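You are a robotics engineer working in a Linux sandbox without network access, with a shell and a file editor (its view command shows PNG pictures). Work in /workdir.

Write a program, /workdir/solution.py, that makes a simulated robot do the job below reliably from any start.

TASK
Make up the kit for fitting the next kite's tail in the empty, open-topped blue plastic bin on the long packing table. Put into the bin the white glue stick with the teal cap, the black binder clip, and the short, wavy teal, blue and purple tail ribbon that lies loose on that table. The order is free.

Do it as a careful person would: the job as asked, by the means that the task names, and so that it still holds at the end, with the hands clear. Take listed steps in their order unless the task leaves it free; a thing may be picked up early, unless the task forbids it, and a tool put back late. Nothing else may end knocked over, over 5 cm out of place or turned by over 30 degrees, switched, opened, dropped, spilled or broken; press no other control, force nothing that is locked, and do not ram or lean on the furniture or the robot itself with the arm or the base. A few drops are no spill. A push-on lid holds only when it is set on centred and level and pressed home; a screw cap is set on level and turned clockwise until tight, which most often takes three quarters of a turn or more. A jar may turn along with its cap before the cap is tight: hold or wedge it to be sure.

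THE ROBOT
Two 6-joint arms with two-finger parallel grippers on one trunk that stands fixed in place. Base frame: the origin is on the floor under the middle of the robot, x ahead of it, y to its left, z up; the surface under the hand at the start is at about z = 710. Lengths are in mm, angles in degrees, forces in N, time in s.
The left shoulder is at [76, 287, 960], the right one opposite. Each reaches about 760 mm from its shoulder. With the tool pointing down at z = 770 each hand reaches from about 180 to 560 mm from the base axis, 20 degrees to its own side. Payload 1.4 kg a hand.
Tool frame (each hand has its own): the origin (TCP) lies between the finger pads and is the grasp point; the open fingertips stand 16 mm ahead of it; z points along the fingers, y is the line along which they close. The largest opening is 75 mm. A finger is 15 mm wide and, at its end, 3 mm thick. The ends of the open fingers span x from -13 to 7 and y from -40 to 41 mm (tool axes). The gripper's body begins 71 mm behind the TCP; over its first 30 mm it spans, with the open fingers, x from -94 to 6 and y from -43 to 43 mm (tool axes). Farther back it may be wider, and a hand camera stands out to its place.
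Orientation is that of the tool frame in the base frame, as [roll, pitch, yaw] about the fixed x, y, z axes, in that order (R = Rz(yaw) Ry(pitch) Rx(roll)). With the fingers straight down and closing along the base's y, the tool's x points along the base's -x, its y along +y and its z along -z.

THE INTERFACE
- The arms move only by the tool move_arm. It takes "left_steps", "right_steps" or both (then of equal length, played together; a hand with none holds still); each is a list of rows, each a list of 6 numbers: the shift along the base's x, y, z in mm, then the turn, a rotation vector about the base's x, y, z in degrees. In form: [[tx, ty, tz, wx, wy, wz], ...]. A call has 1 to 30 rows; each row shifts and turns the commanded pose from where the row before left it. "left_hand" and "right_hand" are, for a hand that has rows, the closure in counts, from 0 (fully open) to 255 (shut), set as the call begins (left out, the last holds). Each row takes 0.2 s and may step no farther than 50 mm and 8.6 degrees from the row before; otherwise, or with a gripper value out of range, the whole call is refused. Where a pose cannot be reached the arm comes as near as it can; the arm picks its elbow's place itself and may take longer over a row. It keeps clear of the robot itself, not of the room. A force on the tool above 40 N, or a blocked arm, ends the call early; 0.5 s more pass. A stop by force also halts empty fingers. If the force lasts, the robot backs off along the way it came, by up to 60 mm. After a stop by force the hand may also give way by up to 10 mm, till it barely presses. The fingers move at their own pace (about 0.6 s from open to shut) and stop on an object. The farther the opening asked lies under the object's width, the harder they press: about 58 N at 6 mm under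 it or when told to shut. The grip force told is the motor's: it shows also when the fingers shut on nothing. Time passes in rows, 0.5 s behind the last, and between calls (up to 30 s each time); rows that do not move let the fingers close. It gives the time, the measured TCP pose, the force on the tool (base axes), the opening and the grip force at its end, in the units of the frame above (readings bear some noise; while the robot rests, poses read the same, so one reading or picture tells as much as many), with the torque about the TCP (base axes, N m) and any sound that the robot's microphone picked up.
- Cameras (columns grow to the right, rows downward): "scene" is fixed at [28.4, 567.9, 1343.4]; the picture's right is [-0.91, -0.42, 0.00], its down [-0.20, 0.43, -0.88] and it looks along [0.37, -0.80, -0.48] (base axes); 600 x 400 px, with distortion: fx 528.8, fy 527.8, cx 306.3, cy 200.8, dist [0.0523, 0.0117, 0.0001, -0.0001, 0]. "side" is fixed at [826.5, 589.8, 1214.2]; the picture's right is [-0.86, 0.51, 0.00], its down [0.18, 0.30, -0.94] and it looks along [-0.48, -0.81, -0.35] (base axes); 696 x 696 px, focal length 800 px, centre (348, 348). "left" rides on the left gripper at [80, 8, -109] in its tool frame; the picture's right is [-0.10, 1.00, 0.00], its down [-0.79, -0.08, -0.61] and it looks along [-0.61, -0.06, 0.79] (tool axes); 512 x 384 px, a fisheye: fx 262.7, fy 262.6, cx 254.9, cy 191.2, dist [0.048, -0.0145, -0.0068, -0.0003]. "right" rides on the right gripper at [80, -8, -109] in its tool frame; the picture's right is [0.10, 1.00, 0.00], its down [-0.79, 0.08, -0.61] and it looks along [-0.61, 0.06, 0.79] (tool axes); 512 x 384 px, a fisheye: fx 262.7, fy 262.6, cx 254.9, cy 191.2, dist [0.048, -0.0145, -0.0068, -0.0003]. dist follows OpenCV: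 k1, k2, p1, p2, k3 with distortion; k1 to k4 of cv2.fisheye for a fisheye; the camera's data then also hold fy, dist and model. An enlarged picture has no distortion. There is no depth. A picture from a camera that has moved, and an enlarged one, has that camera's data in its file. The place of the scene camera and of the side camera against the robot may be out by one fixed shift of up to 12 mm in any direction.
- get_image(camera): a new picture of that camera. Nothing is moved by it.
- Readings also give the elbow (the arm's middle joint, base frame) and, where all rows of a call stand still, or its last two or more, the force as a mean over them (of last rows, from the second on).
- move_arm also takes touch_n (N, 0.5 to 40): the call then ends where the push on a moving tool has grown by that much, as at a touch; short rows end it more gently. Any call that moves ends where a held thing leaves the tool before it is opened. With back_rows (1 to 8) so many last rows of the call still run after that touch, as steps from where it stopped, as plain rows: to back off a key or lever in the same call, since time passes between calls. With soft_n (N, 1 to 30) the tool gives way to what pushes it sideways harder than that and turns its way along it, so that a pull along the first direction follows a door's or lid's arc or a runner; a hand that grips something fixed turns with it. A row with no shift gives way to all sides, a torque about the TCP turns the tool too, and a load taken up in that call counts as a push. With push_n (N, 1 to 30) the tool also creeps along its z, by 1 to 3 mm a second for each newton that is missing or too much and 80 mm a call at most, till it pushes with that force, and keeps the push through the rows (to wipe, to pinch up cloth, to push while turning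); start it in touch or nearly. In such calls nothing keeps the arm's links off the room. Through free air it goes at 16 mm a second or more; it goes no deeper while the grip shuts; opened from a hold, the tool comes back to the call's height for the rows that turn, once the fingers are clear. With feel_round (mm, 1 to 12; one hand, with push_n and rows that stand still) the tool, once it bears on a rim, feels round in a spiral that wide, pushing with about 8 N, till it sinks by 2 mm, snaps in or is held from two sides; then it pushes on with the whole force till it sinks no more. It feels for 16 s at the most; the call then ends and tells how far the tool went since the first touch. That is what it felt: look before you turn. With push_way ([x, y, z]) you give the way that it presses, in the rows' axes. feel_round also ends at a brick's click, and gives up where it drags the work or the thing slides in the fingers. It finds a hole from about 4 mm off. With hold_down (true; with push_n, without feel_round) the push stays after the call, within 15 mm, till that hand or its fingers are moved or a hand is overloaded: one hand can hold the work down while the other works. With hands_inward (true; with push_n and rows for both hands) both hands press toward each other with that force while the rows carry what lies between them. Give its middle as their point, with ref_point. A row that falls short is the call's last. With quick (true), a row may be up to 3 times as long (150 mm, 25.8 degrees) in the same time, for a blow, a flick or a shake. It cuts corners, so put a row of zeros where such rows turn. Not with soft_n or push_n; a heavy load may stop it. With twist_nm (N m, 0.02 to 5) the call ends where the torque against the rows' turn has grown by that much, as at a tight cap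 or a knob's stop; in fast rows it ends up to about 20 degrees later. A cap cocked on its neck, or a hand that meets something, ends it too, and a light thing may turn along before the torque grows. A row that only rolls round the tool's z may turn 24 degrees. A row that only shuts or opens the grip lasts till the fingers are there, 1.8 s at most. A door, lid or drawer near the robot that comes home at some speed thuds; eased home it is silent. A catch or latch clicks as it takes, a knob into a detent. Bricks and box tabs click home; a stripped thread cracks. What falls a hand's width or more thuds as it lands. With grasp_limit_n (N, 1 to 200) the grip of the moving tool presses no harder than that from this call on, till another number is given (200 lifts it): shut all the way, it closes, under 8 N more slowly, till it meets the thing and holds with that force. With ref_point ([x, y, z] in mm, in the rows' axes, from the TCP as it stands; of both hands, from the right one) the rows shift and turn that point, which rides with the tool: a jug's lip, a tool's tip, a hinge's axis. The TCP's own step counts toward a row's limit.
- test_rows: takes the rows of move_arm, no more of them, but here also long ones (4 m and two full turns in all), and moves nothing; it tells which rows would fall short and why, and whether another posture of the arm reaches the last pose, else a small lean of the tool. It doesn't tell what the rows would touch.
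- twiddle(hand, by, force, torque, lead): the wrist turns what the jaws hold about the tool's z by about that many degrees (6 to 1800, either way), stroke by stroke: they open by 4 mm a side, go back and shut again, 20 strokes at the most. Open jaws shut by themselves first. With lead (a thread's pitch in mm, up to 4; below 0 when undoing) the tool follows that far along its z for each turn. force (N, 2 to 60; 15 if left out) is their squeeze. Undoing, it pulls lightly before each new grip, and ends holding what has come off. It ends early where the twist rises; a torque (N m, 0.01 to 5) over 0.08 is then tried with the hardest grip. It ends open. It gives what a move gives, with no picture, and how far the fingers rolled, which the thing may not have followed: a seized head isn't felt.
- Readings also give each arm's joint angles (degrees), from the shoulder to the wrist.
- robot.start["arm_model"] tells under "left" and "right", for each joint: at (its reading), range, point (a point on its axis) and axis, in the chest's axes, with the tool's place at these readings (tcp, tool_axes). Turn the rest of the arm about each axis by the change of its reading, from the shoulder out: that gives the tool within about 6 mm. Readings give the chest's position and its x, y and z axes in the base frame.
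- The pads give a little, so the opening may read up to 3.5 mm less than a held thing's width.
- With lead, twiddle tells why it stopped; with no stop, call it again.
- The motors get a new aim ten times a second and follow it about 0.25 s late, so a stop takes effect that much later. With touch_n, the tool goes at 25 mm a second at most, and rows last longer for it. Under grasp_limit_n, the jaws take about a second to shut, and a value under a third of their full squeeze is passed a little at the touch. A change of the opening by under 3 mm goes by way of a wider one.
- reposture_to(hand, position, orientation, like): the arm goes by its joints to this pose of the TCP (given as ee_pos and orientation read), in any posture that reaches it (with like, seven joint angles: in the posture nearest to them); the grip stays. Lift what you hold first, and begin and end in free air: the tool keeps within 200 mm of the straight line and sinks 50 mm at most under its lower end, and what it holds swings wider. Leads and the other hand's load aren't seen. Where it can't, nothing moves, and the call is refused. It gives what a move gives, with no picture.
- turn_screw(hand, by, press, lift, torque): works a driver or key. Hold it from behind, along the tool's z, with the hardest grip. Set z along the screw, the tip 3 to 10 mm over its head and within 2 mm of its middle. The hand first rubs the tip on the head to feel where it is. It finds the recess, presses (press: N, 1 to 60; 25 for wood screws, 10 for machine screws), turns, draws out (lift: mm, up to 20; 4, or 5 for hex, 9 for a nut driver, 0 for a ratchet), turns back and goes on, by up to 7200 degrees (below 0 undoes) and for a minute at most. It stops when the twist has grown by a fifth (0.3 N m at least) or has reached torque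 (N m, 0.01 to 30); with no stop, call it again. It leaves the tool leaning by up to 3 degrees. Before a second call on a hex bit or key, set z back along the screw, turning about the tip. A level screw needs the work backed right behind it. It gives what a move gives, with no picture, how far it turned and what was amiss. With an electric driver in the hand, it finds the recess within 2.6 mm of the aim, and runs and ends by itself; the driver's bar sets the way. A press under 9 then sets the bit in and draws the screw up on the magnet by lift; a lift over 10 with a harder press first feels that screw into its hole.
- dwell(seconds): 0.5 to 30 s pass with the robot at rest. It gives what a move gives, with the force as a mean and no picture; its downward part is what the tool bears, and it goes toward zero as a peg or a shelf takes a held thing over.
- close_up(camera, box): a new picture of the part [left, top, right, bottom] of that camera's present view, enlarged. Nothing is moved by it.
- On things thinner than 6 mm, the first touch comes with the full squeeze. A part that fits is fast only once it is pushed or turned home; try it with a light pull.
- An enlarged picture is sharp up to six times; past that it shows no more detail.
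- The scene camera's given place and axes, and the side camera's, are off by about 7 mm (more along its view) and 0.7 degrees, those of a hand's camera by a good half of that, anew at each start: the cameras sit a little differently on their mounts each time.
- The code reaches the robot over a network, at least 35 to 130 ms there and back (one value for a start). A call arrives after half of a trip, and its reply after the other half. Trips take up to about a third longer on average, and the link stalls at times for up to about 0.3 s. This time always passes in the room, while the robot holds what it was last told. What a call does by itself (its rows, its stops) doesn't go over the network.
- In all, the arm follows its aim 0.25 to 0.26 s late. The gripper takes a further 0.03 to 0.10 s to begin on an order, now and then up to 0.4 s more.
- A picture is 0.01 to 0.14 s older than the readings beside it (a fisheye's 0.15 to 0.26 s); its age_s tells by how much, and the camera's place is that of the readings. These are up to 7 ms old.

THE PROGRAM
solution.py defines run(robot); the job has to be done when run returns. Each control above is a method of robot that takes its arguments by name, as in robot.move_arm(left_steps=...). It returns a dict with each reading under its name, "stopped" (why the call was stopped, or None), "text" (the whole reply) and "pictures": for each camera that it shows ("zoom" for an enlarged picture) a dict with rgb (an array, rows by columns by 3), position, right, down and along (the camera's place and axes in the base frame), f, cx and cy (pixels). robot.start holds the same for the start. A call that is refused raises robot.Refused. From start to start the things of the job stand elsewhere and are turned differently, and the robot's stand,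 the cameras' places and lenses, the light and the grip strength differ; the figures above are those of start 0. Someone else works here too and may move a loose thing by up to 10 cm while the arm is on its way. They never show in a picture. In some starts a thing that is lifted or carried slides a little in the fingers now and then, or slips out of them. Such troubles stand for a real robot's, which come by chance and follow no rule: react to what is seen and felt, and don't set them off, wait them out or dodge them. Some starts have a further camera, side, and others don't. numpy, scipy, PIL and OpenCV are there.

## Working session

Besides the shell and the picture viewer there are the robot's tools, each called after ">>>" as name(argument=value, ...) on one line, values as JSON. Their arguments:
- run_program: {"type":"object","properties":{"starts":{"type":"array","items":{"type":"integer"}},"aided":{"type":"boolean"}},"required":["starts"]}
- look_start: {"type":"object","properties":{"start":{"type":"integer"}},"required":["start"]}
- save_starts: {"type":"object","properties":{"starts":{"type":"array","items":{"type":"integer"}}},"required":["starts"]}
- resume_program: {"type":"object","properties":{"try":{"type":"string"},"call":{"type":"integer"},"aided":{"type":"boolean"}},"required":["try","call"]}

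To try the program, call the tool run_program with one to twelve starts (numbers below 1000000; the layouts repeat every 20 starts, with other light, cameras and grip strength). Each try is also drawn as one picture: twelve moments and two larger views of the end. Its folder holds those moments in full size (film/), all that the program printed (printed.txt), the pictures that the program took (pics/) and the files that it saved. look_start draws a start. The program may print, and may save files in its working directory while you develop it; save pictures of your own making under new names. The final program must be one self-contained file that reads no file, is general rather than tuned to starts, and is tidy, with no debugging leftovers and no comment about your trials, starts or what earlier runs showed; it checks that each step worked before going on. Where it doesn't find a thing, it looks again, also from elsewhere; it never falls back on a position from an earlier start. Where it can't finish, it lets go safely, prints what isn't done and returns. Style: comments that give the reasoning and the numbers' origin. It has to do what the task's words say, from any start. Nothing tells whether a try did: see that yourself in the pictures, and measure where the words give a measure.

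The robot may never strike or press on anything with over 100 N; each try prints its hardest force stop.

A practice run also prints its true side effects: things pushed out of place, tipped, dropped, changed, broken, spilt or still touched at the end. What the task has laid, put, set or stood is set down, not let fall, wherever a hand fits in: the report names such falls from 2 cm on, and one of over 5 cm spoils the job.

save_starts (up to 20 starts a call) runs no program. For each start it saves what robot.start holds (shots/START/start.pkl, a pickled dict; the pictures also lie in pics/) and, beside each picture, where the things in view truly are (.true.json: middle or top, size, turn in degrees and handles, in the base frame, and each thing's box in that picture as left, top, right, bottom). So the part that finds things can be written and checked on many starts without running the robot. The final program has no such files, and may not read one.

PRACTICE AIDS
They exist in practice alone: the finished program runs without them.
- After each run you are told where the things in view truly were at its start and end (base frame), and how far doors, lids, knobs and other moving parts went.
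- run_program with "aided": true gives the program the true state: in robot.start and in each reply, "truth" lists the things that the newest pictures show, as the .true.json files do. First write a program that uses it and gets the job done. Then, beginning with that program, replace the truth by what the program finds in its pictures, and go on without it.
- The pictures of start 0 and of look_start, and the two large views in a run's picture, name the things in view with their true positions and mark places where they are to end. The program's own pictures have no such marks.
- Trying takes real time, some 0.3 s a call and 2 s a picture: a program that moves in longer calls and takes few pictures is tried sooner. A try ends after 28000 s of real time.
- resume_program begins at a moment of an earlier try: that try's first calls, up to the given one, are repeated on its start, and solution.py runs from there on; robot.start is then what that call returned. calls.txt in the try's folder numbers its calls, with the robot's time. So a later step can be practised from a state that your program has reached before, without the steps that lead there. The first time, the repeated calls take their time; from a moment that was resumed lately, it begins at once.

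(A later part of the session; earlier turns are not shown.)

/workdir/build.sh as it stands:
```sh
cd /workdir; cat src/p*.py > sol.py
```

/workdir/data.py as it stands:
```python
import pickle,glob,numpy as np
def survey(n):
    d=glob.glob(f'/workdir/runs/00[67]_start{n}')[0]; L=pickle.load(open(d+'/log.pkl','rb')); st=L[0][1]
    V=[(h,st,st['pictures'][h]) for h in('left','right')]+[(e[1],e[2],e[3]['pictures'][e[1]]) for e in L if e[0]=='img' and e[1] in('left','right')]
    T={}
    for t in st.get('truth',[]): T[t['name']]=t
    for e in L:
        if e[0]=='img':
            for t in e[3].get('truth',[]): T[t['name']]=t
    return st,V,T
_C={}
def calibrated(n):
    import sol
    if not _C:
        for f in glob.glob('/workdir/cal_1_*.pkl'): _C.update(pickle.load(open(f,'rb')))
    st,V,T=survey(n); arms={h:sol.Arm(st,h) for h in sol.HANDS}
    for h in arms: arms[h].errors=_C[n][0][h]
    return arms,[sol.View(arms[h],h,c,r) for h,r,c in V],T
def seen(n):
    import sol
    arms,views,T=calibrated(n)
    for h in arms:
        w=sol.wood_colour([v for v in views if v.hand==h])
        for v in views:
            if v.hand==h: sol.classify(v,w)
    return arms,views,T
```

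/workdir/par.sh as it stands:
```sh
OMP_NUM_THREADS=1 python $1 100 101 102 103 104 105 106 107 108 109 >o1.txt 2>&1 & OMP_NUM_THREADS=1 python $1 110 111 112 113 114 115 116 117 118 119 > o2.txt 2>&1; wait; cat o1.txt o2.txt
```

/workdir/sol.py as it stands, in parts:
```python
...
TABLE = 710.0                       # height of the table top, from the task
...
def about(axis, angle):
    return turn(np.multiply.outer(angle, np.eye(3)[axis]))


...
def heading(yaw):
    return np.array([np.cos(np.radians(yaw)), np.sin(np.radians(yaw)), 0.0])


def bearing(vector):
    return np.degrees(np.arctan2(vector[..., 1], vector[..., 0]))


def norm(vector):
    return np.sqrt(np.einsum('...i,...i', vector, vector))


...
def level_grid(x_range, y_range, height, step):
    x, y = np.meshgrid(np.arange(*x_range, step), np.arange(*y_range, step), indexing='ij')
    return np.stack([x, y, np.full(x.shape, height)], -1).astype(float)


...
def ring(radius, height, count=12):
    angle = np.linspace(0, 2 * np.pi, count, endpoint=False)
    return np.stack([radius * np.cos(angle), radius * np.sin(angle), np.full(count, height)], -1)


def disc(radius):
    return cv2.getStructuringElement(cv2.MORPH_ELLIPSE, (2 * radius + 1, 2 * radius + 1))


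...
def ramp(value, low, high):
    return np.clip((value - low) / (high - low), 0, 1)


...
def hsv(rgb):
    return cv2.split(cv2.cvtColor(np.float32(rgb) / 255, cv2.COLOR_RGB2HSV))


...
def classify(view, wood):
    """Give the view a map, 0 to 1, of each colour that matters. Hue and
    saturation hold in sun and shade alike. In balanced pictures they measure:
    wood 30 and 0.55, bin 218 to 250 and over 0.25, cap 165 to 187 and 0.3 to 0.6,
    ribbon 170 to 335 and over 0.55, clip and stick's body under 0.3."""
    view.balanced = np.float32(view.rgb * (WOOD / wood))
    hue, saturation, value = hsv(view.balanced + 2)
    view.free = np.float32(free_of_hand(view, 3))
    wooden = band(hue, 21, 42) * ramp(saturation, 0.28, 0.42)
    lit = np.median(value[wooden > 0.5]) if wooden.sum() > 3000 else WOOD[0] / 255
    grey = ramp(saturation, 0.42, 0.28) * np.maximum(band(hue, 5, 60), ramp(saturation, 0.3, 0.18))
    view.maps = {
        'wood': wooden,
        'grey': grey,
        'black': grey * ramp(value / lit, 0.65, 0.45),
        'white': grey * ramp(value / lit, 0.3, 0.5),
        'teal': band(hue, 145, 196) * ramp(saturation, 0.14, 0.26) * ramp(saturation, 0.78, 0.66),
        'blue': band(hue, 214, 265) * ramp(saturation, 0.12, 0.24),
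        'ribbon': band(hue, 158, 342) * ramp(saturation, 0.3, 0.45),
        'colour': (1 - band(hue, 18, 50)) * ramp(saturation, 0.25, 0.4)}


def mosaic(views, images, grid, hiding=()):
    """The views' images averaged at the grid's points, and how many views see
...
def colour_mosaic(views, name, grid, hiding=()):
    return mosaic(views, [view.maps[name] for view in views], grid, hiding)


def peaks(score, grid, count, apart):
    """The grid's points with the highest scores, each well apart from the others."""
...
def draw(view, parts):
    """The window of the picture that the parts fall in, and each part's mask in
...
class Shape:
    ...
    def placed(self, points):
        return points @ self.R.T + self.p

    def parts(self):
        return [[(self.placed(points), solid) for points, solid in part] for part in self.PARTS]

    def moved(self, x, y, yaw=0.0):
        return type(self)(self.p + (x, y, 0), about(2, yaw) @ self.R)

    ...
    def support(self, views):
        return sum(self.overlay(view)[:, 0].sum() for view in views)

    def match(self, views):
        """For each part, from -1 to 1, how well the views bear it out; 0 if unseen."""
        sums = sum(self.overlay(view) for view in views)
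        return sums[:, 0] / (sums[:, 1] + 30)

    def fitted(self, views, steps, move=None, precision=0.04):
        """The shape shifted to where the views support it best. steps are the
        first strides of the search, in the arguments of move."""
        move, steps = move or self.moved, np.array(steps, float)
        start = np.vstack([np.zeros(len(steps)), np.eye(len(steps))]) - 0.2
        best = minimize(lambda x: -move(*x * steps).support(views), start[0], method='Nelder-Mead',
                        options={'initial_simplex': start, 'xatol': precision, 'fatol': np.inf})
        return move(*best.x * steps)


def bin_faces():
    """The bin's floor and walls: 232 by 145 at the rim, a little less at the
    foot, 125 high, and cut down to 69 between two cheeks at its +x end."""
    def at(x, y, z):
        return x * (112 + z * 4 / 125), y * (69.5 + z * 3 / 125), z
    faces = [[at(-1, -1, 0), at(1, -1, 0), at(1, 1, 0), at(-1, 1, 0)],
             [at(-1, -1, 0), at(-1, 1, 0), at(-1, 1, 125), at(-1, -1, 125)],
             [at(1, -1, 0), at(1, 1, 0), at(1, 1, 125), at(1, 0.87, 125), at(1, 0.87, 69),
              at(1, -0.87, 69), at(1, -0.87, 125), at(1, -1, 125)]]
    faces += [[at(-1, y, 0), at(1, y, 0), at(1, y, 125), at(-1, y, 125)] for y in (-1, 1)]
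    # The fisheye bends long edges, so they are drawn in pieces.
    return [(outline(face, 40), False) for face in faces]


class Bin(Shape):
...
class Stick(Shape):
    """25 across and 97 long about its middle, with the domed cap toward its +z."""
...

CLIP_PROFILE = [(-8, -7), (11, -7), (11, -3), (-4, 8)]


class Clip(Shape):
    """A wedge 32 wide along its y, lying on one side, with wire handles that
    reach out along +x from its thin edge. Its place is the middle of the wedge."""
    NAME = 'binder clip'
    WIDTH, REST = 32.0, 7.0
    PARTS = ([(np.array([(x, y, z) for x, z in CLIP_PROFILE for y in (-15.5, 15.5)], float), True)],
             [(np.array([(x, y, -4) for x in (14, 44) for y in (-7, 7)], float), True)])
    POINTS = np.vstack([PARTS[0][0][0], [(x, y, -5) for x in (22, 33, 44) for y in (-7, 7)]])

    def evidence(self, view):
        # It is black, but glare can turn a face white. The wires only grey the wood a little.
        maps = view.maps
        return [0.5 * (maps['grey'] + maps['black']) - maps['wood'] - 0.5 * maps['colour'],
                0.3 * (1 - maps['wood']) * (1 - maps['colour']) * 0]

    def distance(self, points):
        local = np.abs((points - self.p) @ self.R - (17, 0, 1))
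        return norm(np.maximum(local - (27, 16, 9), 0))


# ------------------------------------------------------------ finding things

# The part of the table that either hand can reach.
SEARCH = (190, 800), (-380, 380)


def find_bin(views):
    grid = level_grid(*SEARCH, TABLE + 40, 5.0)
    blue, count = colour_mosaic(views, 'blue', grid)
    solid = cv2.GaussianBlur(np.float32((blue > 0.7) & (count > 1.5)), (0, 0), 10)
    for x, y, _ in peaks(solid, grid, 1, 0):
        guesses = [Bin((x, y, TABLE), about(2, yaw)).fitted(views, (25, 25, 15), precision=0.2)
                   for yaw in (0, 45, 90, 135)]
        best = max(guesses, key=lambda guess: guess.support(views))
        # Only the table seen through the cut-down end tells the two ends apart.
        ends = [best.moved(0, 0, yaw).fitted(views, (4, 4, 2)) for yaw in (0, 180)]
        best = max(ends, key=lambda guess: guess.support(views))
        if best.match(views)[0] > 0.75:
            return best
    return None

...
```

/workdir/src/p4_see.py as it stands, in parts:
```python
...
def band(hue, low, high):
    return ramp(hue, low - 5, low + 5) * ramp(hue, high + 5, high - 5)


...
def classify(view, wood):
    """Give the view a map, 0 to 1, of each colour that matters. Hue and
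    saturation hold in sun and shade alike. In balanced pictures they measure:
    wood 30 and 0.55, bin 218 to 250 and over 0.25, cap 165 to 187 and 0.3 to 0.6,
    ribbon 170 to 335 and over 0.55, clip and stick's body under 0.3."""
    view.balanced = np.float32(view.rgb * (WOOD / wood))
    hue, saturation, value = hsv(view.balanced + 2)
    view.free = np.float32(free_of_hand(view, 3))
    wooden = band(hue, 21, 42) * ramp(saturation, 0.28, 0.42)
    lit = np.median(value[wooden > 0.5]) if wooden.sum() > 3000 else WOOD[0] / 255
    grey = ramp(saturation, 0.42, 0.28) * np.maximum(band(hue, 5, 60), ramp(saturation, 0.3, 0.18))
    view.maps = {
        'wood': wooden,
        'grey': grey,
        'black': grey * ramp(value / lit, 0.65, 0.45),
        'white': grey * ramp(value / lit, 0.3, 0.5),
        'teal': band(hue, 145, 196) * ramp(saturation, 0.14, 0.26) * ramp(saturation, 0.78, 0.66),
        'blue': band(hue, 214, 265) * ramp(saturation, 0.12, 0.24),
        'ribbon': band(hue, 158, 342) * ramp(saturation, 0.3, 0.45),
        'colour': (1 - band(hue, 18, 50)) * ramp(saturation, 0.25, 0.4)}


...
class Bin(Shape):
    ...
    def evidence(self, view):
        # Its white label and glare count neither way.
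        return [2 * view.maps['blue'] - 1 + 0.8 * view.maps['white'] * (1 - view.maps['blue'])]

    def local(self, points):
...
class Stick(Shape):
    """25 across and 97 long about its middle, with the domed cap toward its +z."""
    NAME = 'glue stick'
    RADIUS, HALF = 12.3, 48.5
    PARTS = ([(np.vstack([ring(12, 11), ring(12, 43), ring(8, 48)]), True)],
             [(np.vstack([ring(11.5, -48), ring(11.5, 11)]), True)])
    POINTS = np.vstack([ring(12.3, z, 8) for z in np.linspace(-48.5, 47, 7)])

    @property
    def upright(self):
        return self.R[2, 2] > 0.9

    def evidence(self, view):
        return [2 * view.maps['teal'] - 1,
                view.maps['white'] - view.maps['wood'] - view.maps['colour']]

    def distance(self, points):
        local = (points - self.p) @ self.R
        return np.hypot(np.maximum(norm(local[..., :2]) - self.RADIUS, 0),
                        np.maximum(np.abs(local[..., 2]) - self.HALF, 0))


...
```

View /workdir/view/a.png

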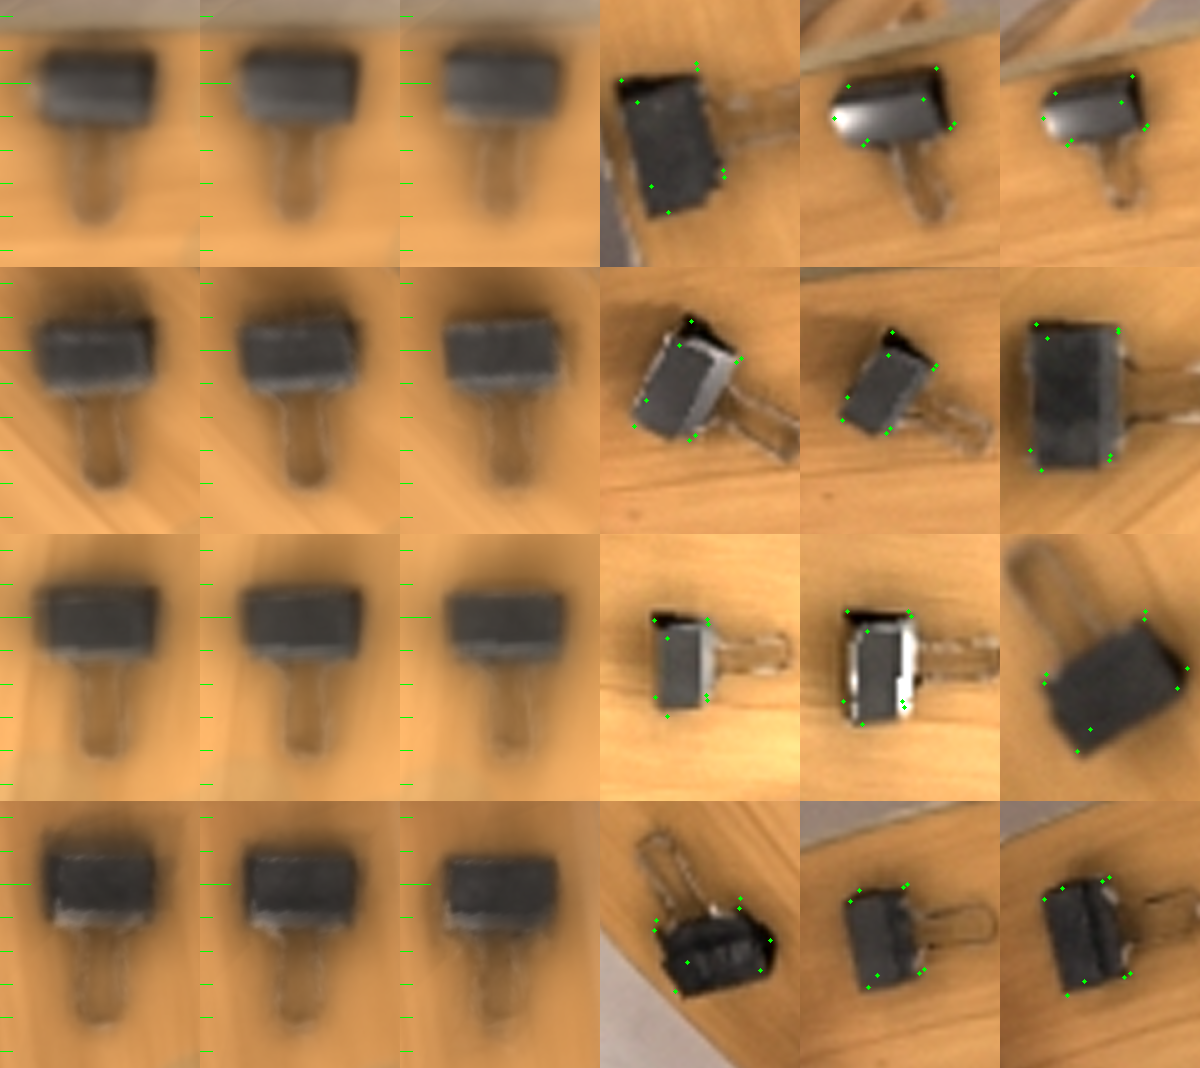

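```bash
cd /workdir; python - <<'E'
s=open('src/p4_see.py').read()
s=s.replace("ramp(value / lit, 0.65, 0.45)","ramp(value / lit, 0.8, 0.55)")
a=s.index("    def fitted("); b=s.index("def bin_faces")
s=s[:a]+'''    def fitted(self, views, strides, move=None, precision=0.04):
        """The shape shifted to where the views support it best, by four strides
        at most in each argument of move, so that it can't slide off to a look-alike."""
        move, strides = move or self.moved, np.array(strides, float)
        start = np.vstack([np.zeros(len(strides)), np.eye(len(strides))]) - 0.2
        best = minimize(lambda x: -move(*x * strides).support(views), start[0],
                        method='Nelder-Mead', bounds=[(-4, 4)] * len(strides),
                        options={'initial_simplex': start, 'xatol': precision, 'fatol': np.inf})
        return move(*best.x * strides)


'''+s[b:]
a=s.index("CLIP_PROFILE = ")
s=s[:a]+'''class Clip(Shape):
    """A wedge 32 wide along its y, lying on one side, with wire handles that
    reach out along +x from its thin edge. Its place is the middle of the wedge."""
    NAME = 'binder clip'
    REST = 7.0
    WEDGE = np.array([(x, y, z) for x, z in ((-8, -7), (11, -7), (11, -3), (-4, 8))
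                      for y in (-15.5, 15.5)])
    PARTS = ([(WEDGE, True)],)
    POINTS = np.vstack([WEDGE, [(x, y, -3) for x in (22, 32, 42) for y in (-7, 7)]])

    def evidence(self, view):
        # It is black, but glare can turn a face white.
        maps = view.maps
        return [0.5 * (maps['grey'] + maps['black']) - maps['wood'] - maps['colour']]

    def wires(self, views):
        """How much duller the ground is under the handles than beside them."""
        grid = self.placed(level_grid((17, 42), (-22, 22.1), -2, 1.0))
        warmth = [view.balanced[..., 0] - view.balanced[..., 2] for view in views]
        across = np.median(mosaic(views, warmth, grid)[0], axis=0)
        return min(across[:9].mean(), across[-9:].mean()) - across[14:-14].mean()

    def distance(self, points):
        local = np.abs((points - self.p) @ self.R - (17, 0, 1))
        return norm(np.maximum(local - (26, 16, 9), 0))


class Patch:
    """Something of no fixed shape: a mask on a level grid, and the height of its top."""

    def __init__(self, mask, grid, top):
        self.mask, self.grid, self.top = mask, grid, top
        self.step = grid[1, 0, 0] - grid[0, 0, 0]
        self.field = self.step * cv2.distanceTransform(np.uint8(~mask), cv2.DIST_L2, 5)

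    def distance(self, points):
        cells = np.rint((points[..., :2] - self.grid[0, 0, :2]) / self.step).astype(int)
        inside = np.clip(cells, 0, np.subtract(self.mask.shape, 1))
        aside = self.field[inside[..., 0], inside[..., 1]] + self.step * norm(cells - inside)
        return np.hypot(aside, np.maximum(points[..., 2] - self.top, 0))


class Ribbon(Patch):
    """20 wide and some 220 long. Its hue runs from teal to magenta, so it tells
    the place along it; the blue middle arches about 10 off the table."""
    NAME = 'ribbon'
    LEVEL, MIDDLE_HUE = 4.0, 220.0

    def __init__(self, mask, grid, hue):
        super().__init__(mask, grid, grid[0, 0, 2] + 8)
        self.cells, self.hues = grid[mask], hue[mask]
        self.p = self.cells.mean(0)

    def crossing(self, point):
        """The middle of the band next to this point, the band's direction there,
        and how plainly it runs that way (0 to 1)."""
        for _ in range(3):
            near = self.cells[norm(self.cells[:, :2] - point[:2]) < 22]
            if len(near) < 12:
                return point, 0.0, 0.0
            spreads, ways = np.linalg.eigh(np.cov(near[:, :2].T))
            across = np.append(ways[:, 0], 0)
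            point = point + across * ((near.mean(0) - point) @ across)
        return point, bearing(ways[:, 1]), 1 - spreads[0] / spreads[1]


# ------------------------------------------------------------ finding things

# The part of the table that either hand can reach.
SEARCH = (190, 800), (-380, 380)


def around(point, radius):
    return (point[0] - radius, point[0] + radius), (point[1] - radius, point[1] + radius)


def find_bin(views):
    grid = level_grid(*SEARCH, TABLE + 40, 5.0)
    blue, count = colour_mosaic(views, 'blue', grid)
    solid = np.float32((blue > 0.7) & (count > min(1.5, len(views) - 0.5)))
    for x, y, _ in peaks(cv2.GaussianBlur(solid, (0, 0), 10), grid, 1, 0):
        guesses = [Bin((x, y, TABLE), about(2, yaw)).fitted(views, (25, 25, 15), precision=0.2)
                   for yaw in (0, 45, 90, 135)]
        best = max(guesses, key=lambda guess: guess.support(views))
        # Only what is seen through the cut-down end tells the two ends apart.
        ends = [best.moved(0, 0, yaw).fitted(views, (5, 5, 3)) for yaw in (0, 180)]
        best = max(ends, key=lambda guess: guess.support(views))
        if best.match(views)[0] > 0.65:
            return best
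    return None


def find_stick(views, region=SEARCH, floor=TABLE):
    """The stick, standing or lying, from where its cap shows in all the views."""
    guesses = []
    for height in (85.0, Stick.RADIUS):
        grid = level_grid(*region, floor + height, 3.0)
        teal, count = colour_mosaic(views, 'teal', grid)
        score = cv2.GaussianBlur(teal * np.minimum(count, 2.5), (0, 0), 2) - 0.4
        for x, y, _ in peaks(score, grid, 3, 25):
            if height > Stick.RADIUS:
                standing = Stick((x, y, floor + Stick.HALF), np.eye(3))
                guesses.append(standing.fitted(views, (4, 4)))
            else:
                # The middle of the cap is 29 from the middle of the stick.
                lying = [Stick((x, y, floor + height) - 29 * heading(yaw),
                               about(2, yaw) @ about(1, 90)) for yaw in range(0, 360, 15)]
                lying = max(lying, key=lambda guess: guess.support(views))
                guesses.append(lying.fitted(views, (4, 4, 6)))
    # Both the cap and the white body must be there: the ribbon's end is teal too.
    scores = [guess.match(views).min() for guess in guesses]
    DBG['scores'] = np.round(scores, 2)
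    return guesses[int(np.argmax(scores))] if guesses and max(scores) > 0.25 else None


def find_clip(views, hiding, region=SEARCH):
    """The clip: a small black patch with colour round most of it, which the floor
    beyond the table's edge and the gap between the tables are not."""
    grid = level_grid(*region, TABLE + Clip.REST, 2.0)
    images = [np.dstack([view.maps['black'], view.maps['wood'], view.maps['colour']])
              for view in views]
    colours, count = mosaic(views, images, grid, hiding)
    black, wood, colour = cv2.split(colours)
    seen = np.float32(count > 0.5)
    inner, outer = np.float32(disc(4)), np.float32(disc(16)) - np.pad(disc(12), 4)
    core = cv2.filter2D(black * np.minimum(count / min(2, len(views)), 1), -1, inner / inner.sum())
    # The kites' prints have dark patches too, so other colours count for little.
    ground = (cv2.filter2D((wood + 0.15 * colour) * seen, -1, outer)
              / np.maximum(cv2.filter2D(seen, -1, outer), outer.sum() / 2))
    score = core * ground
    DBG['scores'] = np.round([score[tuple(((p - grid[0, 0])[:2] / 2).round().astype(int))] for p in peaks(score, grid, 3, 30)], 2)
    for place in peaks(score - 0.25, grid, 3, 30):
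        clip = fit_clip(views, place)
        if clip.match(views)[0] > 0.3:
            return clip
    return None


def fit_clip(views, place):
    guesses = [Clip(place, about(2, yaw)) for yaw in range(0, 180, 15)]
    best = max(guesses, key=lambda guess: guess.support(views))
    ends = [best.moved(0, 0, yaw).fitted(views, (2, 2, 10)) for yaw in (0, 180)]
    return max(ends, key=lambda end: end.wires(views))


def ribbon_pieces(views, hiding, region):
    """The patches that have the ribbon's colours in most views. Pieces that only
    a glint or a finger parts count as one."""
    grid = level_grid(*region, TABLE + Ribbon.LEVEL, 2.0)
    images = [np.dstack([view.balanced * view.maps['ribbon'][..., None], view.maps['ribbon']])
              for view in views]
    colours, count = mosaic(views, images, grid, hiding)
    mask = (colours[..., 3] > 0.5) & (count > 0.5)
    hue = hsv(colours[..., :3])[0]
    number, labels = cv2.connectedComponents(cv2.dilate(np.uint8(mask), disc(4)))
    pieces = [mask & (labels == label) for label in range(1, number)]
    return [Ribbon(piece, grid, hue) for piece in pieces if piece.sum() > 60]


def find_ribbon(views, hiding):
    """The short piece that has teal, blue and purple. The long tail and the
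    kites have such colours too, but are far larger."""
    best, most = None, 10
    for piece in ribbon_pieces(views, hiding, SEARCH):
        shares = np.histogram(piece.hues, (158, 203, 250, 342))[0]
        if np.ptp(piece.cells, axis=0).max() < 260 and shares.sum() < 2000 and shares.min() > most:
            best, most = piece, shares.min()
    return best


def find_clutter(views, known, ribbon):
    """Whatever else has colour on the table, taken to be as tall as the rolled kites."""
    grid = level_grid(*SEARCH, TABLE + 10, 3.0)
    colour, count = colour_mosaic(views, 'colour', grid, known)
    mask = (colour > 0.6) & (count > 1.5)
    if ribbon:
        mask &= ribbon.distance(grid) > 12
    mask = cv2.morphologyEx(np.uint8(mask), cv2.MORPH_OPEN, disc(3))
    return Patch(mask > 0, grid, TABLE + 42)

DBG = {}
'''
open('src/p4_see.py','w').write(s)
E
sh build.sh; cat > t9.py <<'E'
from data import *
from sol import *
import time,sys
np.set_printoptions(precision=2,suppress=True,linewidth=220)
out={}
for n in map(int,sys.argv[1:]):
    t0=time.time(); arms,views,T=seen(n); t1=time.time()
    b=find_bin(views); t2=time.time(); s=find_stick(views); ss=DBG['scores']; t3=time.time(); c=find_clip(views,[b,s]); cs=DBG['scores']; t4=time.time()
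    r=find_ribbon(views,[b,s]); k=find_clutter(views,[b,s],r); t5=time.time()
    wrap=lambda a:(a+180)%360-180
    tb,ts,tc=T['bin marked TAILS'],T['glue stick'],T['binder clip']
    yaw=wrap(tb['yaw']-90-bearing(b.R[:,0])); G=about(2,yaw); W=lambda p:G@(p-s.p)+ts['centre']
    d=(tc['centre']-W(c.p))@G@c.R
    print(n,'%.1f'%yaw,'bin',((tb['centre']-W(b.p))[:2]).round(1),'clip',d[:2].round(1),'%.0f'%wrap(tc['yaw']+90-bearing(c.R[:,0])-yaw),c.match(views),'rib',(T['curled ribbon']['centre']-W(r.p))[:2].round(),len(r.cells),'S',ss,'C',cs,'t %.0f'%(t5-t0))
    out[n]=[(t.p,t.R) for t in (b,s,c)]+[(r.mask,r.grid,np.where(r.mask,0,0).astype(np.float32)),(k.mask,k.grid,k.top),r.hues]
pickle.dump(out,open(f'det_{sys.argv[1]}.pkl','wb'))
E
sh par.sh t9.py
```

```text
100 -1.2 bin [-2.9  1.8] clip [14.9  2. ] -5 [0.44] rib [3. 2.] 972 S [ 0.48 -0.7  -0.83  0.27  0.2   0.25] C [0.91 0.4  0.29] t 8
101 2.0 bin [-4.7  1. ] clip [13.  -2.8] -5 [0.39] rib [1. 1.] 965 S [ 0.6  -0.82  0.06  0.19  0.18 -1.  ] C [0.84 0.23 0.22] t 9
102 -0.7 bin [-3.6 -0.2] clip [-36.2 -39.1] 7 [0.8] rib [2. 2.] 957 S [ 0.63 -0.81 -0.73  0.41  0.15 -1.  ] C [0.93 0.44 0.28] t 9
103 -0.7 bin [-0.6  2.4] clip [14.6 -0.1] 4 [0.53] rib [3. 3.] 942 S [ 0.63 -0.61  0.27 -0.21 -0.62 -0.26] C [0.98 0.25 0.17] t 9
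104 1.4 bin [-12.1  -0.8] clip [16.7  1. ] -2 [0.55] rib [ 2. -1.] 955 S [ 0.55 -0.77 -0.85  0.26  0.24 -0.99] C [0.78 0.43 0.4 ] t 7
105 -1.3 bin [-1.5  4.6] clip [18.5  0.1] 0 [0.54] rib [2. 5.] 952 S [ 0.64 -0.6   0.23 -0.99 -0.2  -0.25] C [0.96 0.35 0.28] t 8
106 1.3 bin [-4.   1.5] clip [15.3  1.4] 1 [0.39] rib [1. 2.] 940 S [ 0.66 -0.9  -0.82  0.3   0.27 -0.99] C [0.96 0.36 0.29] t 8
107 -0.8 bin [-5.1  0.9] clip [19.5  5.7] 6 [0.55] rib [2. 2.] 960 S [ 0.49 -0.83 -0.78  0.23  0.16  0.17] C [0.91 0.24 0.24] t 8
108 -176.9 bin [ 648.8 -122.4] clip [126.1 153.8] 179 [0.65] rib [230.  20.] 962 S [ 0.61 -0.65 -0.55  0.16 -0.43  0.1 ] C [0.98 0.37 0.35] t 7
109 -2.0 bin [-1.3  1.9] clip [14.6  0.5] 1 [0.52] rib [2. 1.] 961 S [ 0.67 -0.71 -0.65 -0.28 -0.99 -0.44] C [0.96 0.3  0.22] t 8
110 1.2 bin [-2.2 -0.1] clip [15.3  0.5] 3 [0.52] rib [2. 2.] 939 S [ 0.53 -0.56 -0.74 -0.99 -0.44 -0.09] C [0.97 0.23 0.2 ] t 9
111 0.8 bin [-2.6  1.3] clip [13.4 -1.3] -1 [0.45] rib [2. 2.] 962 S [ 0.52 -0.77 -0.64  0.1   0.08 -0.99] C [0.81 0.23 0.21] t 8
112 -0.4 bin [-3.2  0.3] clip [16.  -1.6] -1 [0.55] rib [2. 1.] 976 S [ 0.7  -0.69 -0.78  0.04 -0.01 -1.  ] C [0.87 0.39 0.18] t 8
113 1.7 bin [-4.9 -0.7] clip [17.5  0.1] 1 [0.57] rib [ 1. -0.] 956 S [ 0.57 -0.56 -0.67  0.07  0.06  0.07] C [0.97 0.18 0.18] t 8
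114 0.5 bin [-1.2  4.2] clip [-39.  42.] 2 [0.8] rib [2. 2.] 958 S [ 0.59 -0.85 -0.96  0.17  0.07 -0.86] C [0.93 0.29 0.26] t 8
115 0.4 bin [-5.6 -0. ] clip [16.3 -0.9] -4 [0.41] rib [3. 0.] 973 S [ 0.6  -0.87 -0.92  0.11  0.07  0.08] C [0.95 0.57 0.33] t 7
116 -0.2 bin [-3.6 -1.7] clip [17.4  0.4] -1 [0.61] rib [2. 0.] 978 S [ 0.6  -0.91 -0.98  0.31  0.42  0.23] C [0.98 0.31 0.3 ] t 7
117 -0.2 bin [-6.3 -2.6] clip [14.1 -3.5] -4 [0.34] rib [ 1. -1.] 969 S [ 0.61 -0.84 -0.8   0.36  0.1  -0.88] C [0.87 0.29 0.24] t 7
118 3.2 bin [-4.2 -1.3] clip [15.2 -0.3] 3 [0.51] rib [ 2. -1.] 951 S [ 0.7  -0.75 -0.77  0.18 -0.4  -0.99] C [0.95 0.16 0.15] t 7
119 0.0 bin [-1.9  0.6] clip [15.1 -1.2] 2 [0.58] rib [2. 3.] 930 S [ 0.67 -0.63  0.38 -0.97 -0.48 -0.6 ] C [0.97 0.26 0.15] t 8
```

```bash
cd /workdir; cat > t12.py <<'E'
from data import *
from sol import *
import sys
D={}
for f in glob.glob('det_1*.pkl'): D.update(pickle.load(open(f,'rb')))
ims=[]
for n in map(int,sys.argv[1:]):
    arms,views,T=seen(n); b=Bin(*D[n][0])
    for k in (1,4,5,6,11,12):
        v=views[k]; e=b.evidence(v)[0]*v.free; im=(v.rgb*.75).astype(np.uint8); im[...,1]=np.clip(im[...,1]+90*np.maximum(e,0),0,255); im[...,0]=np.clip(im[...,0]+100*((e>-.5)&(e<0)),0,255)
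        box,m=draw(v,b.parts()); M=np.zeros(e.shape,np.uint8); M[box]=m[0]>.5
        cv2.drawContours(im,cv2.findContours(M,cv2.RETR_LIST,cv2.CHAIN_APPROX_NONE)[0],-1,(255,255,0),1); ims.append(im)
cv2.imwrite('view/a.png',np.vstack([np.hstack(ims[i:i+3]) for i in range(0,len(ims),3)])[...,::-1])
E
python t12.py 104 108
```

```text
(no output)
```

View /workdir/view/a.png

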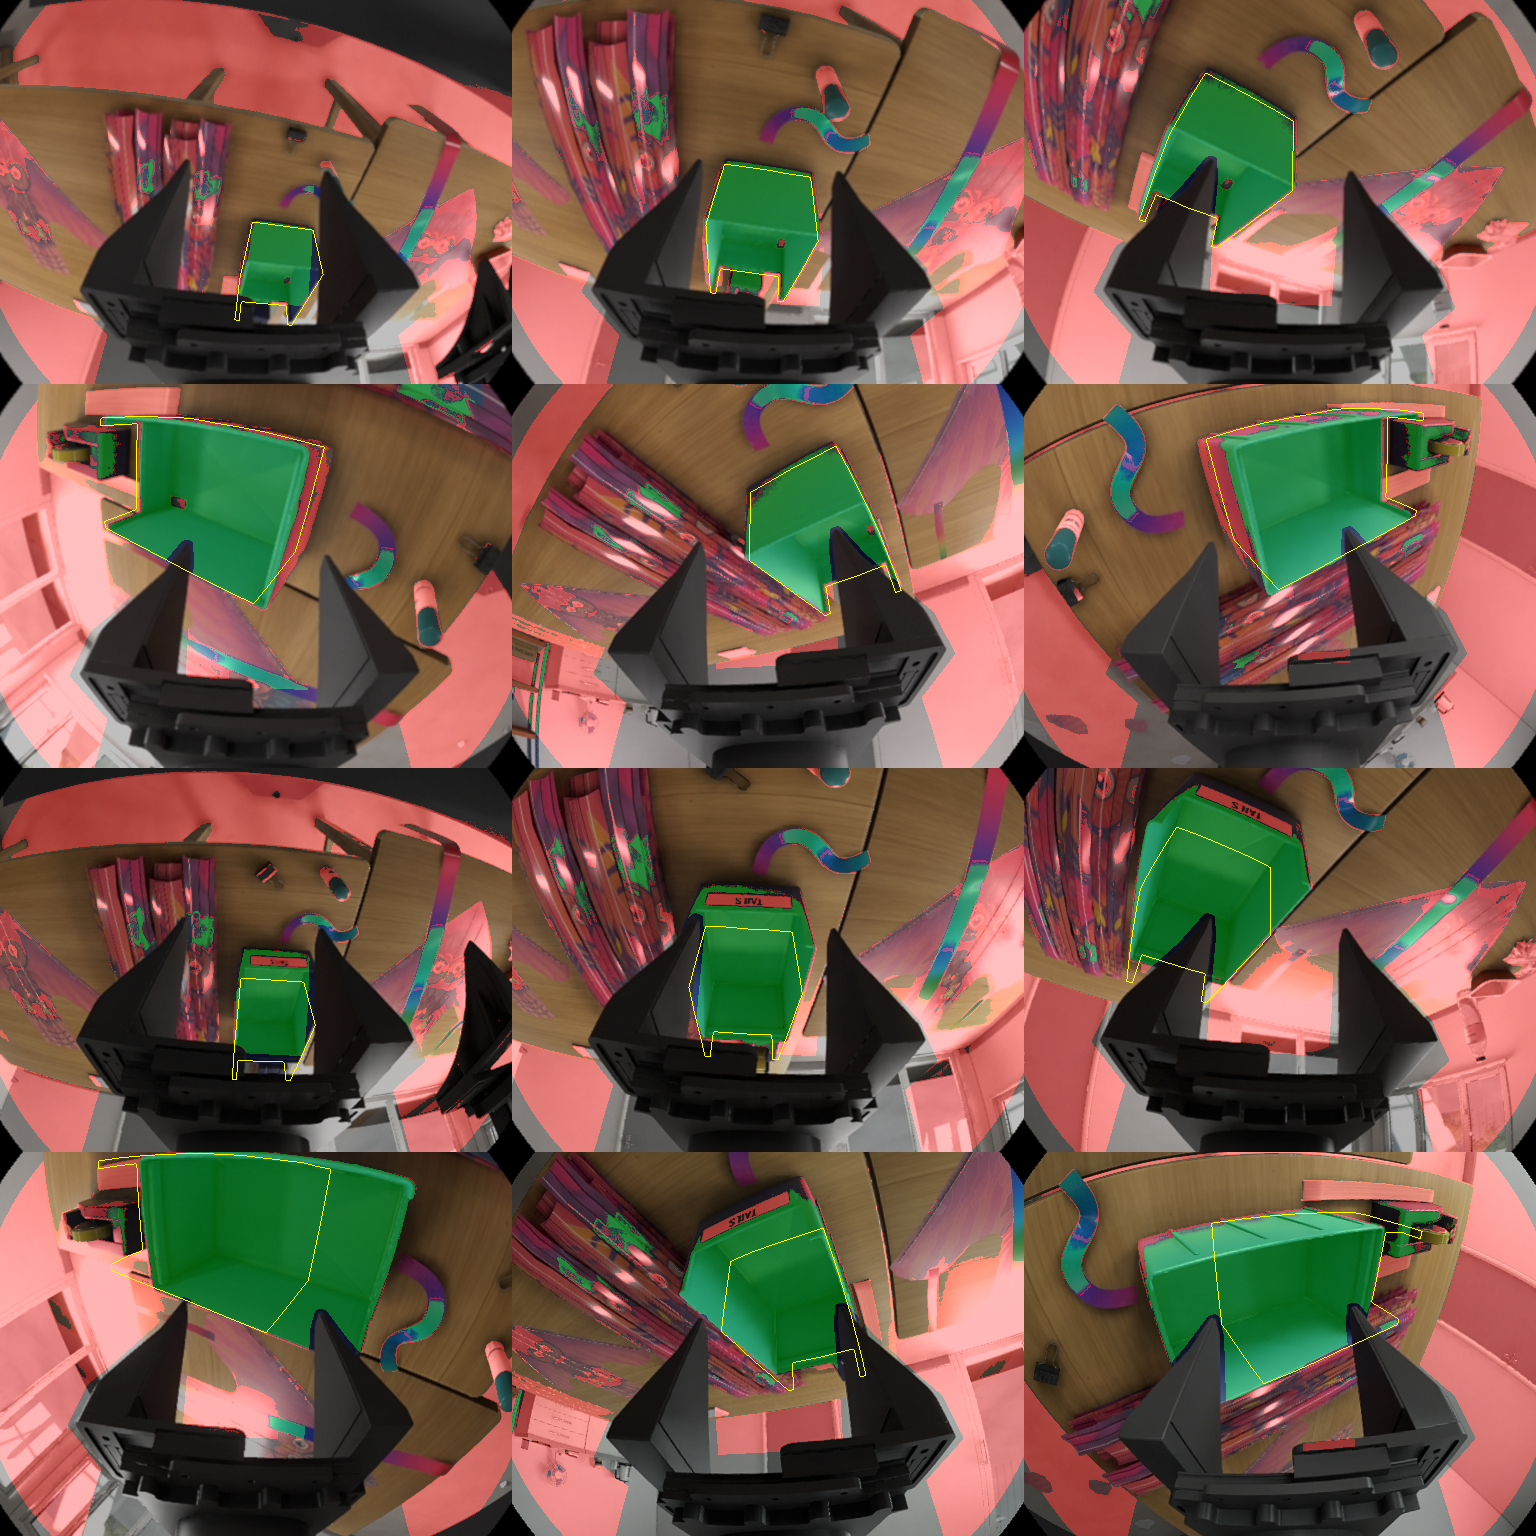

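```bash
cd /workdir; python - <<'E'
s=open('src/p4_see.py').read()
s=s.replace("""        # Its white label and glare count neither way.
        return [2 * view.maps['blue'] - 1 + 0.8 * view.maps['white'] * (1 - view.maps['blue'])]
""","""        # A wall seen edge-on mirrors the table and turns dark grey, and the label is white.
        maps = view.maps
        likeness = np.maximum(np.maximum(maps['blue'], 0.85 * maps['black']), 0.4 * maps['grey'])
        return [2 * likeness - 1]
""")
s=s.replace("""                   for yaw in (0, 45, 90, 135)]
        best = max(guesses, key=lambda guess: guess.support(views))
        # Only what is seen through the cut-down end tells the two ends apart.
        ends = [best.moved(0, 0, yaw).fitted(views, (5, 5, 3)) for yaw in (0, 180)]
        best = max(ends, key=lambda guess: guess.support(views))
""","""                   for yaw in range(0, 360, 45)]
        best = max(guesses, key=lambda guess: guess.support(views))
        # The ends differ only by the cut-down wall, so both get a closer fit.
        ends = [best.moved(0, 0, yaw).fitted(views, (20, 8, 4), precision=0.1) for yaw in (0, 180)]
        best = max(ends, key=lambda guess: guess.support(views)).fitted(views, (3, 3, 1.5))
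""")
s=s.replace("""        'black': grey * ramp(value / lit, 0.8, 0.55),
""","""        'black': dull * ramp(value / lit, 0.85, 0.6),
""")
s=s.replace("""    grey = ramp(saturation, 0.42, 0.28) * np.maximum(band(hue, 5, 60), ramp(saturation, 0.3, 0.18))
""","""    warm = np.maximum(band(hue, 5, 60), ramp(saturation, 0.3, 0.18))
    grey = warm * ramp(saturation, 0.44, 0.3)
    # Blur tints the rim of a dark thing with the wood round it.
    dull = warm * ramp(saturation, 0.5, 0.36)
""")
s=s.replace("""        return [0.5 * (maps['grey'] + maps['black']) - maps['wood'] - maps['colour']]
""","""        return [2 * np.maximum(maps['black'], 0.75 * maps['grey']) - 1]
""")
s=s.replace("""        maps = view.maps
        return [2 * np.maximum(maps['black'], 0.75 * maps['grey']) - 1]""","""        return [2 * np.maximum(view.maps['black'], 0.75 * view.maps['grey']) - 1]""")
s=s.replace("""    WEDGE = np.array([(x, y, z) for x, z in ((-8, -7), (11, -7), (11, -3), (-4, 8))
                      for y in (-15.5, 15.5)])
    PARTS = ([(WEDGE, True)],)
""","""    WEDGE = np.array([(x, y, z) for x, z in ((-8, -7), (11, -7), (11, -3), (-4, 8))
                      for y in (-16, 16)], float)
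    # Drawing adds a pixel all round, which matters on so small a thing.
    PARTS = ([(0.92 * WEDGE, True)],)
""")
s=s.replace("""    PARTS = ([(np.vstack([ring(12, 11), ring(12, 43), ring(8, 48)]), True)],
             [(np.vstack([ring(11.5, -48), ring(11.5, 11)]), True)])""","""    PARTS = ([(np.vstack([ring(11.5, 11), ring(11.5, 43), ring(8, 47.5)]), True)],
             [(np.vstack([ring(10.5, -47.5), ring(11, 11)]), True)])""")
s=s.replace("""        return [2 * view.maps['teal'] - 1,
                view.maps['white'] - view.maps['wood'] - view.maps['colour']]""","""        # The body has teal print on it.
        maps = view.maps
        return [2 * maps['teal'] - 1, 2 * np.maximum(maps['white'], 0.5 * maps['teal']) - 1]""")
s=s.replace("""    DBG['scores'] = np.round(scores, 2)
    return guesses""","""    DBG['scores'] = [(g.p.round(), g.match(views).round(2)) for g in guesses if g.match(views).min() > 0.15]
    return guesses""")
s=s.replace("""    for place in peaks(score - 0.25, grid, 3, 30):
        clip = fit_clip(views, place)
        if clip.match(views)[0] > 0.3:
            return clip
    return None
""","""    for place in peaks(score - 0.45, grid, 1, 0):
        return fit_clip(views, place)
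    return None
""")
open('src/p4_see.py','w').write(s)
E
sh build.sh; sh par.sh t9.py | sed 's/array//g'
```

```text
100 -1.3 bin [0.2 1.8] clip [14.5  1. ] -4 [0.67] rib [3. 2.] 972 S [(([321.,  23., 758.]), ([0.55, 0.82])), (([657., 361., 722.]), ([0.32, 0.53])), (([601., 389., 722.]), ([0.28, 0.4 ])), (([657., 360., 722.]), ([0.31, 0.54]))] C [0.93 0.54 0.46] t 9
101 2.3 bin [-0.  -0.6] clip [13.7 -2.7] -2 [0.61] rib [1. 1.] 965 S [(([314., -40., 758.]), ([0.67, 0.94])), (([691., 277., 722.]), ([0.24, 0.42])), (([698., 282., 722.]), ([0.22, 0.42]))] C [0.87 0.33 0.3 ] t 9
102 -0.9 bin [-0.1  1.4] clip [-11.1  -0.8] -177 [0.38] rib [2. 2.] 957 S [(([302.,   5., 758.]), ([0.7 , 0.94])), (([597., 353., 722.]), ([0.47, 0.35])), (([594., 352., 722.]), ([0.38, 0.36]))] C [0.95 0.58 0.4 ] t 9
103 -0.4 bin [2.1 1.5] clip [14.2 -0.4] 2 [0.74] rib [3. 2.] 942 S [(([336., 147., 758.]), ([0.68, 0.94])), (([336., 140., 758.]), ([0.31, 0.55]))] C [0.99 0.44 0.27] t 10
104 1.3 bin [-1.3  1. ] clip [16.   0.8] -1 [0.8] rib [ 1. -1.] 955 S [(([392.,  21., 758.]), ([0.63, 0.96])), (([727., 336., 722.]), ([0.32, 0.76])), (([720., 335., 722.]), ([0.29, 0.7 ]))] C [0.79 0.27 0.27] t 9
105 -0.9 bin [0.5 3.2] clip [17.1  0.7] -1 [0.75] rib [2. 4.] 952 S [(([293., 152., 758.]), ([0.7 , 0.97])), (([294., 143., 758.]), ([0.26, 0.52]))] C [0.97 0.52 0.29] t 10
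106 1.2 bin [0. 2.] clip [14.1  0. ] -1 [0.65] rib [2. 2.] 939 S [(([280.,  11., 758.]), ([0.74, 0.95])), (([624., 334., 722.]), ([0.39, 0.22])), (([608., 376., 722.]), ([0.27, 0.73]))] C [0.99 0.51 0.34] t 11
107 -1.0 bin [0.3 2.1] clip [20.1  3.6] 3 [0.76] rib [2. 2.] 960 S [(([329.,  -6., 758.]), ([0.55, 0.92])), (([646., 346., 722.]), ([0.28, 0.3 ])), (([646., 342., 722.]), ([0.26, 0.3 ])), (([637., 347., 722.]), ([0.29, 0.17]))] C [0.94 0.39 0.31] t 12
108 -0.0 bin [-7.8  5.8] clip [18.   0.1] 3 [0.82] rib [2. 4.] 962 S [(([314.,  27., 758.]), ([0.68, 0.9 ])), (([677., 333., 722.]), ([0.19, 0.72])), (([672., 331., 722.]), ([0.18, 0.67]))] C [0.99 0.41 0.39] t 12
109 -2.0 bin [2.1 2.6] clip [13.8 -0.1] -1 [0.69] rib [3. 2.] 961 S [(([353., 110., 758.]), ([0.74, 0.95]))] C [0.97 0.31 0.24] t 10
110 1.1 bin [0.4 0.3] clip [14.3 -1.3] -1 [0.74] rib [2. 2.] 938 S [(([304.,  93., 758.]), ([0.59, 0.87]))] C [0.99 0.27 0.21] t 9
111 1.0 bin [0.6 0.8] clip [14.  -1.9] 0 [0.67] rib [2. 2.] 959 S [(([306.,  45., 758.]), ([0.58, 0.91]))] C [0.85 0.25 0.25] t 9
112 -0.6 bin [-0.5  1.8] clip [15.7 -1.5] -2 [0.75] rib [2. 2.] 976 S [(([295.,  14., 758.]), ([0.77, 0.95]))] C [0.89 0.52 0.26] t 8
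113 1.3 bin [-1.1  1.7] clip [16.9  0. ] 1 [0.79] rib [ 1. -0.] 956 S [(([386.,  40., 758.]), ([0.64, 0.96]))] C [0.98 0.26 0.22] t 11
114 0.7 bin [1.1 3.4] clip [13.8 -3. ] -7 [0.52] rib [2. 2.] 958 S [(([298.,  47., 758.]), ([0.67, 0.94])), (([619., 379., 722.]), ([0.2 , 0.61]))] C [0.95 0.43 0.32] t 10
115 -0.3 bin [0.1 3.2] clip [15.9 -2.4] -2 [0.65] rib [3. 1.] 975 S [(([403., -47., 758.]), ([0.66, 0.85]))] C [0.97 0.68 0.38] t 9
116 -0.3 bin [ 0.6 -1.3] clip [17.  0.] 0 [0.81] rib [2. 0.] 978 S [(([315.,  -7., 758.]), ([0.67, 0.95])), (([610., 311., 722.]), ([0.52, 0.3 ])), (([606., 310., 722.]), ([0.5, 0.3])), (([610., 310., 722.]), ([0.55, 0.28]))] C [0.99 0.36 0.34] t 11
117 -0.8 bin [ 0.4 -0.1] clip [12.5 -2.8] -4 [0.61] rib [ 1. -0.] 969 S [(([365.,  40., 758.]), ([0.68, 0.97])), (([717., 310., 722.]), ([0.39, 0.45])), (([711., 308., 722.]), ([0.35, 0.42]))] C [0.91 0.41 0.33] t 12
118 3.7 bin [-1.4 -4. ] clip [13.9 -0.5] 1 [0.75] rib [ 2. -1.] 951 S [(([304.,  19., 758.]), ([0.76, 0.95])), (([675., 410., 722.]), ([0.26, 0.26]))] C [0.97 0.26 0.25] t 9
119 -0.0 bin [2.6 1.6] clip [14.4 -1.4] -1 [0.79] rib [3. 3.] 930 S [(([292.,  95., 758.]), ([0.73, 0.94])), (([291.,  89., 758.]), ([0.41, 0.61]))] C [0.98 0.4  0.26] t 10
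```

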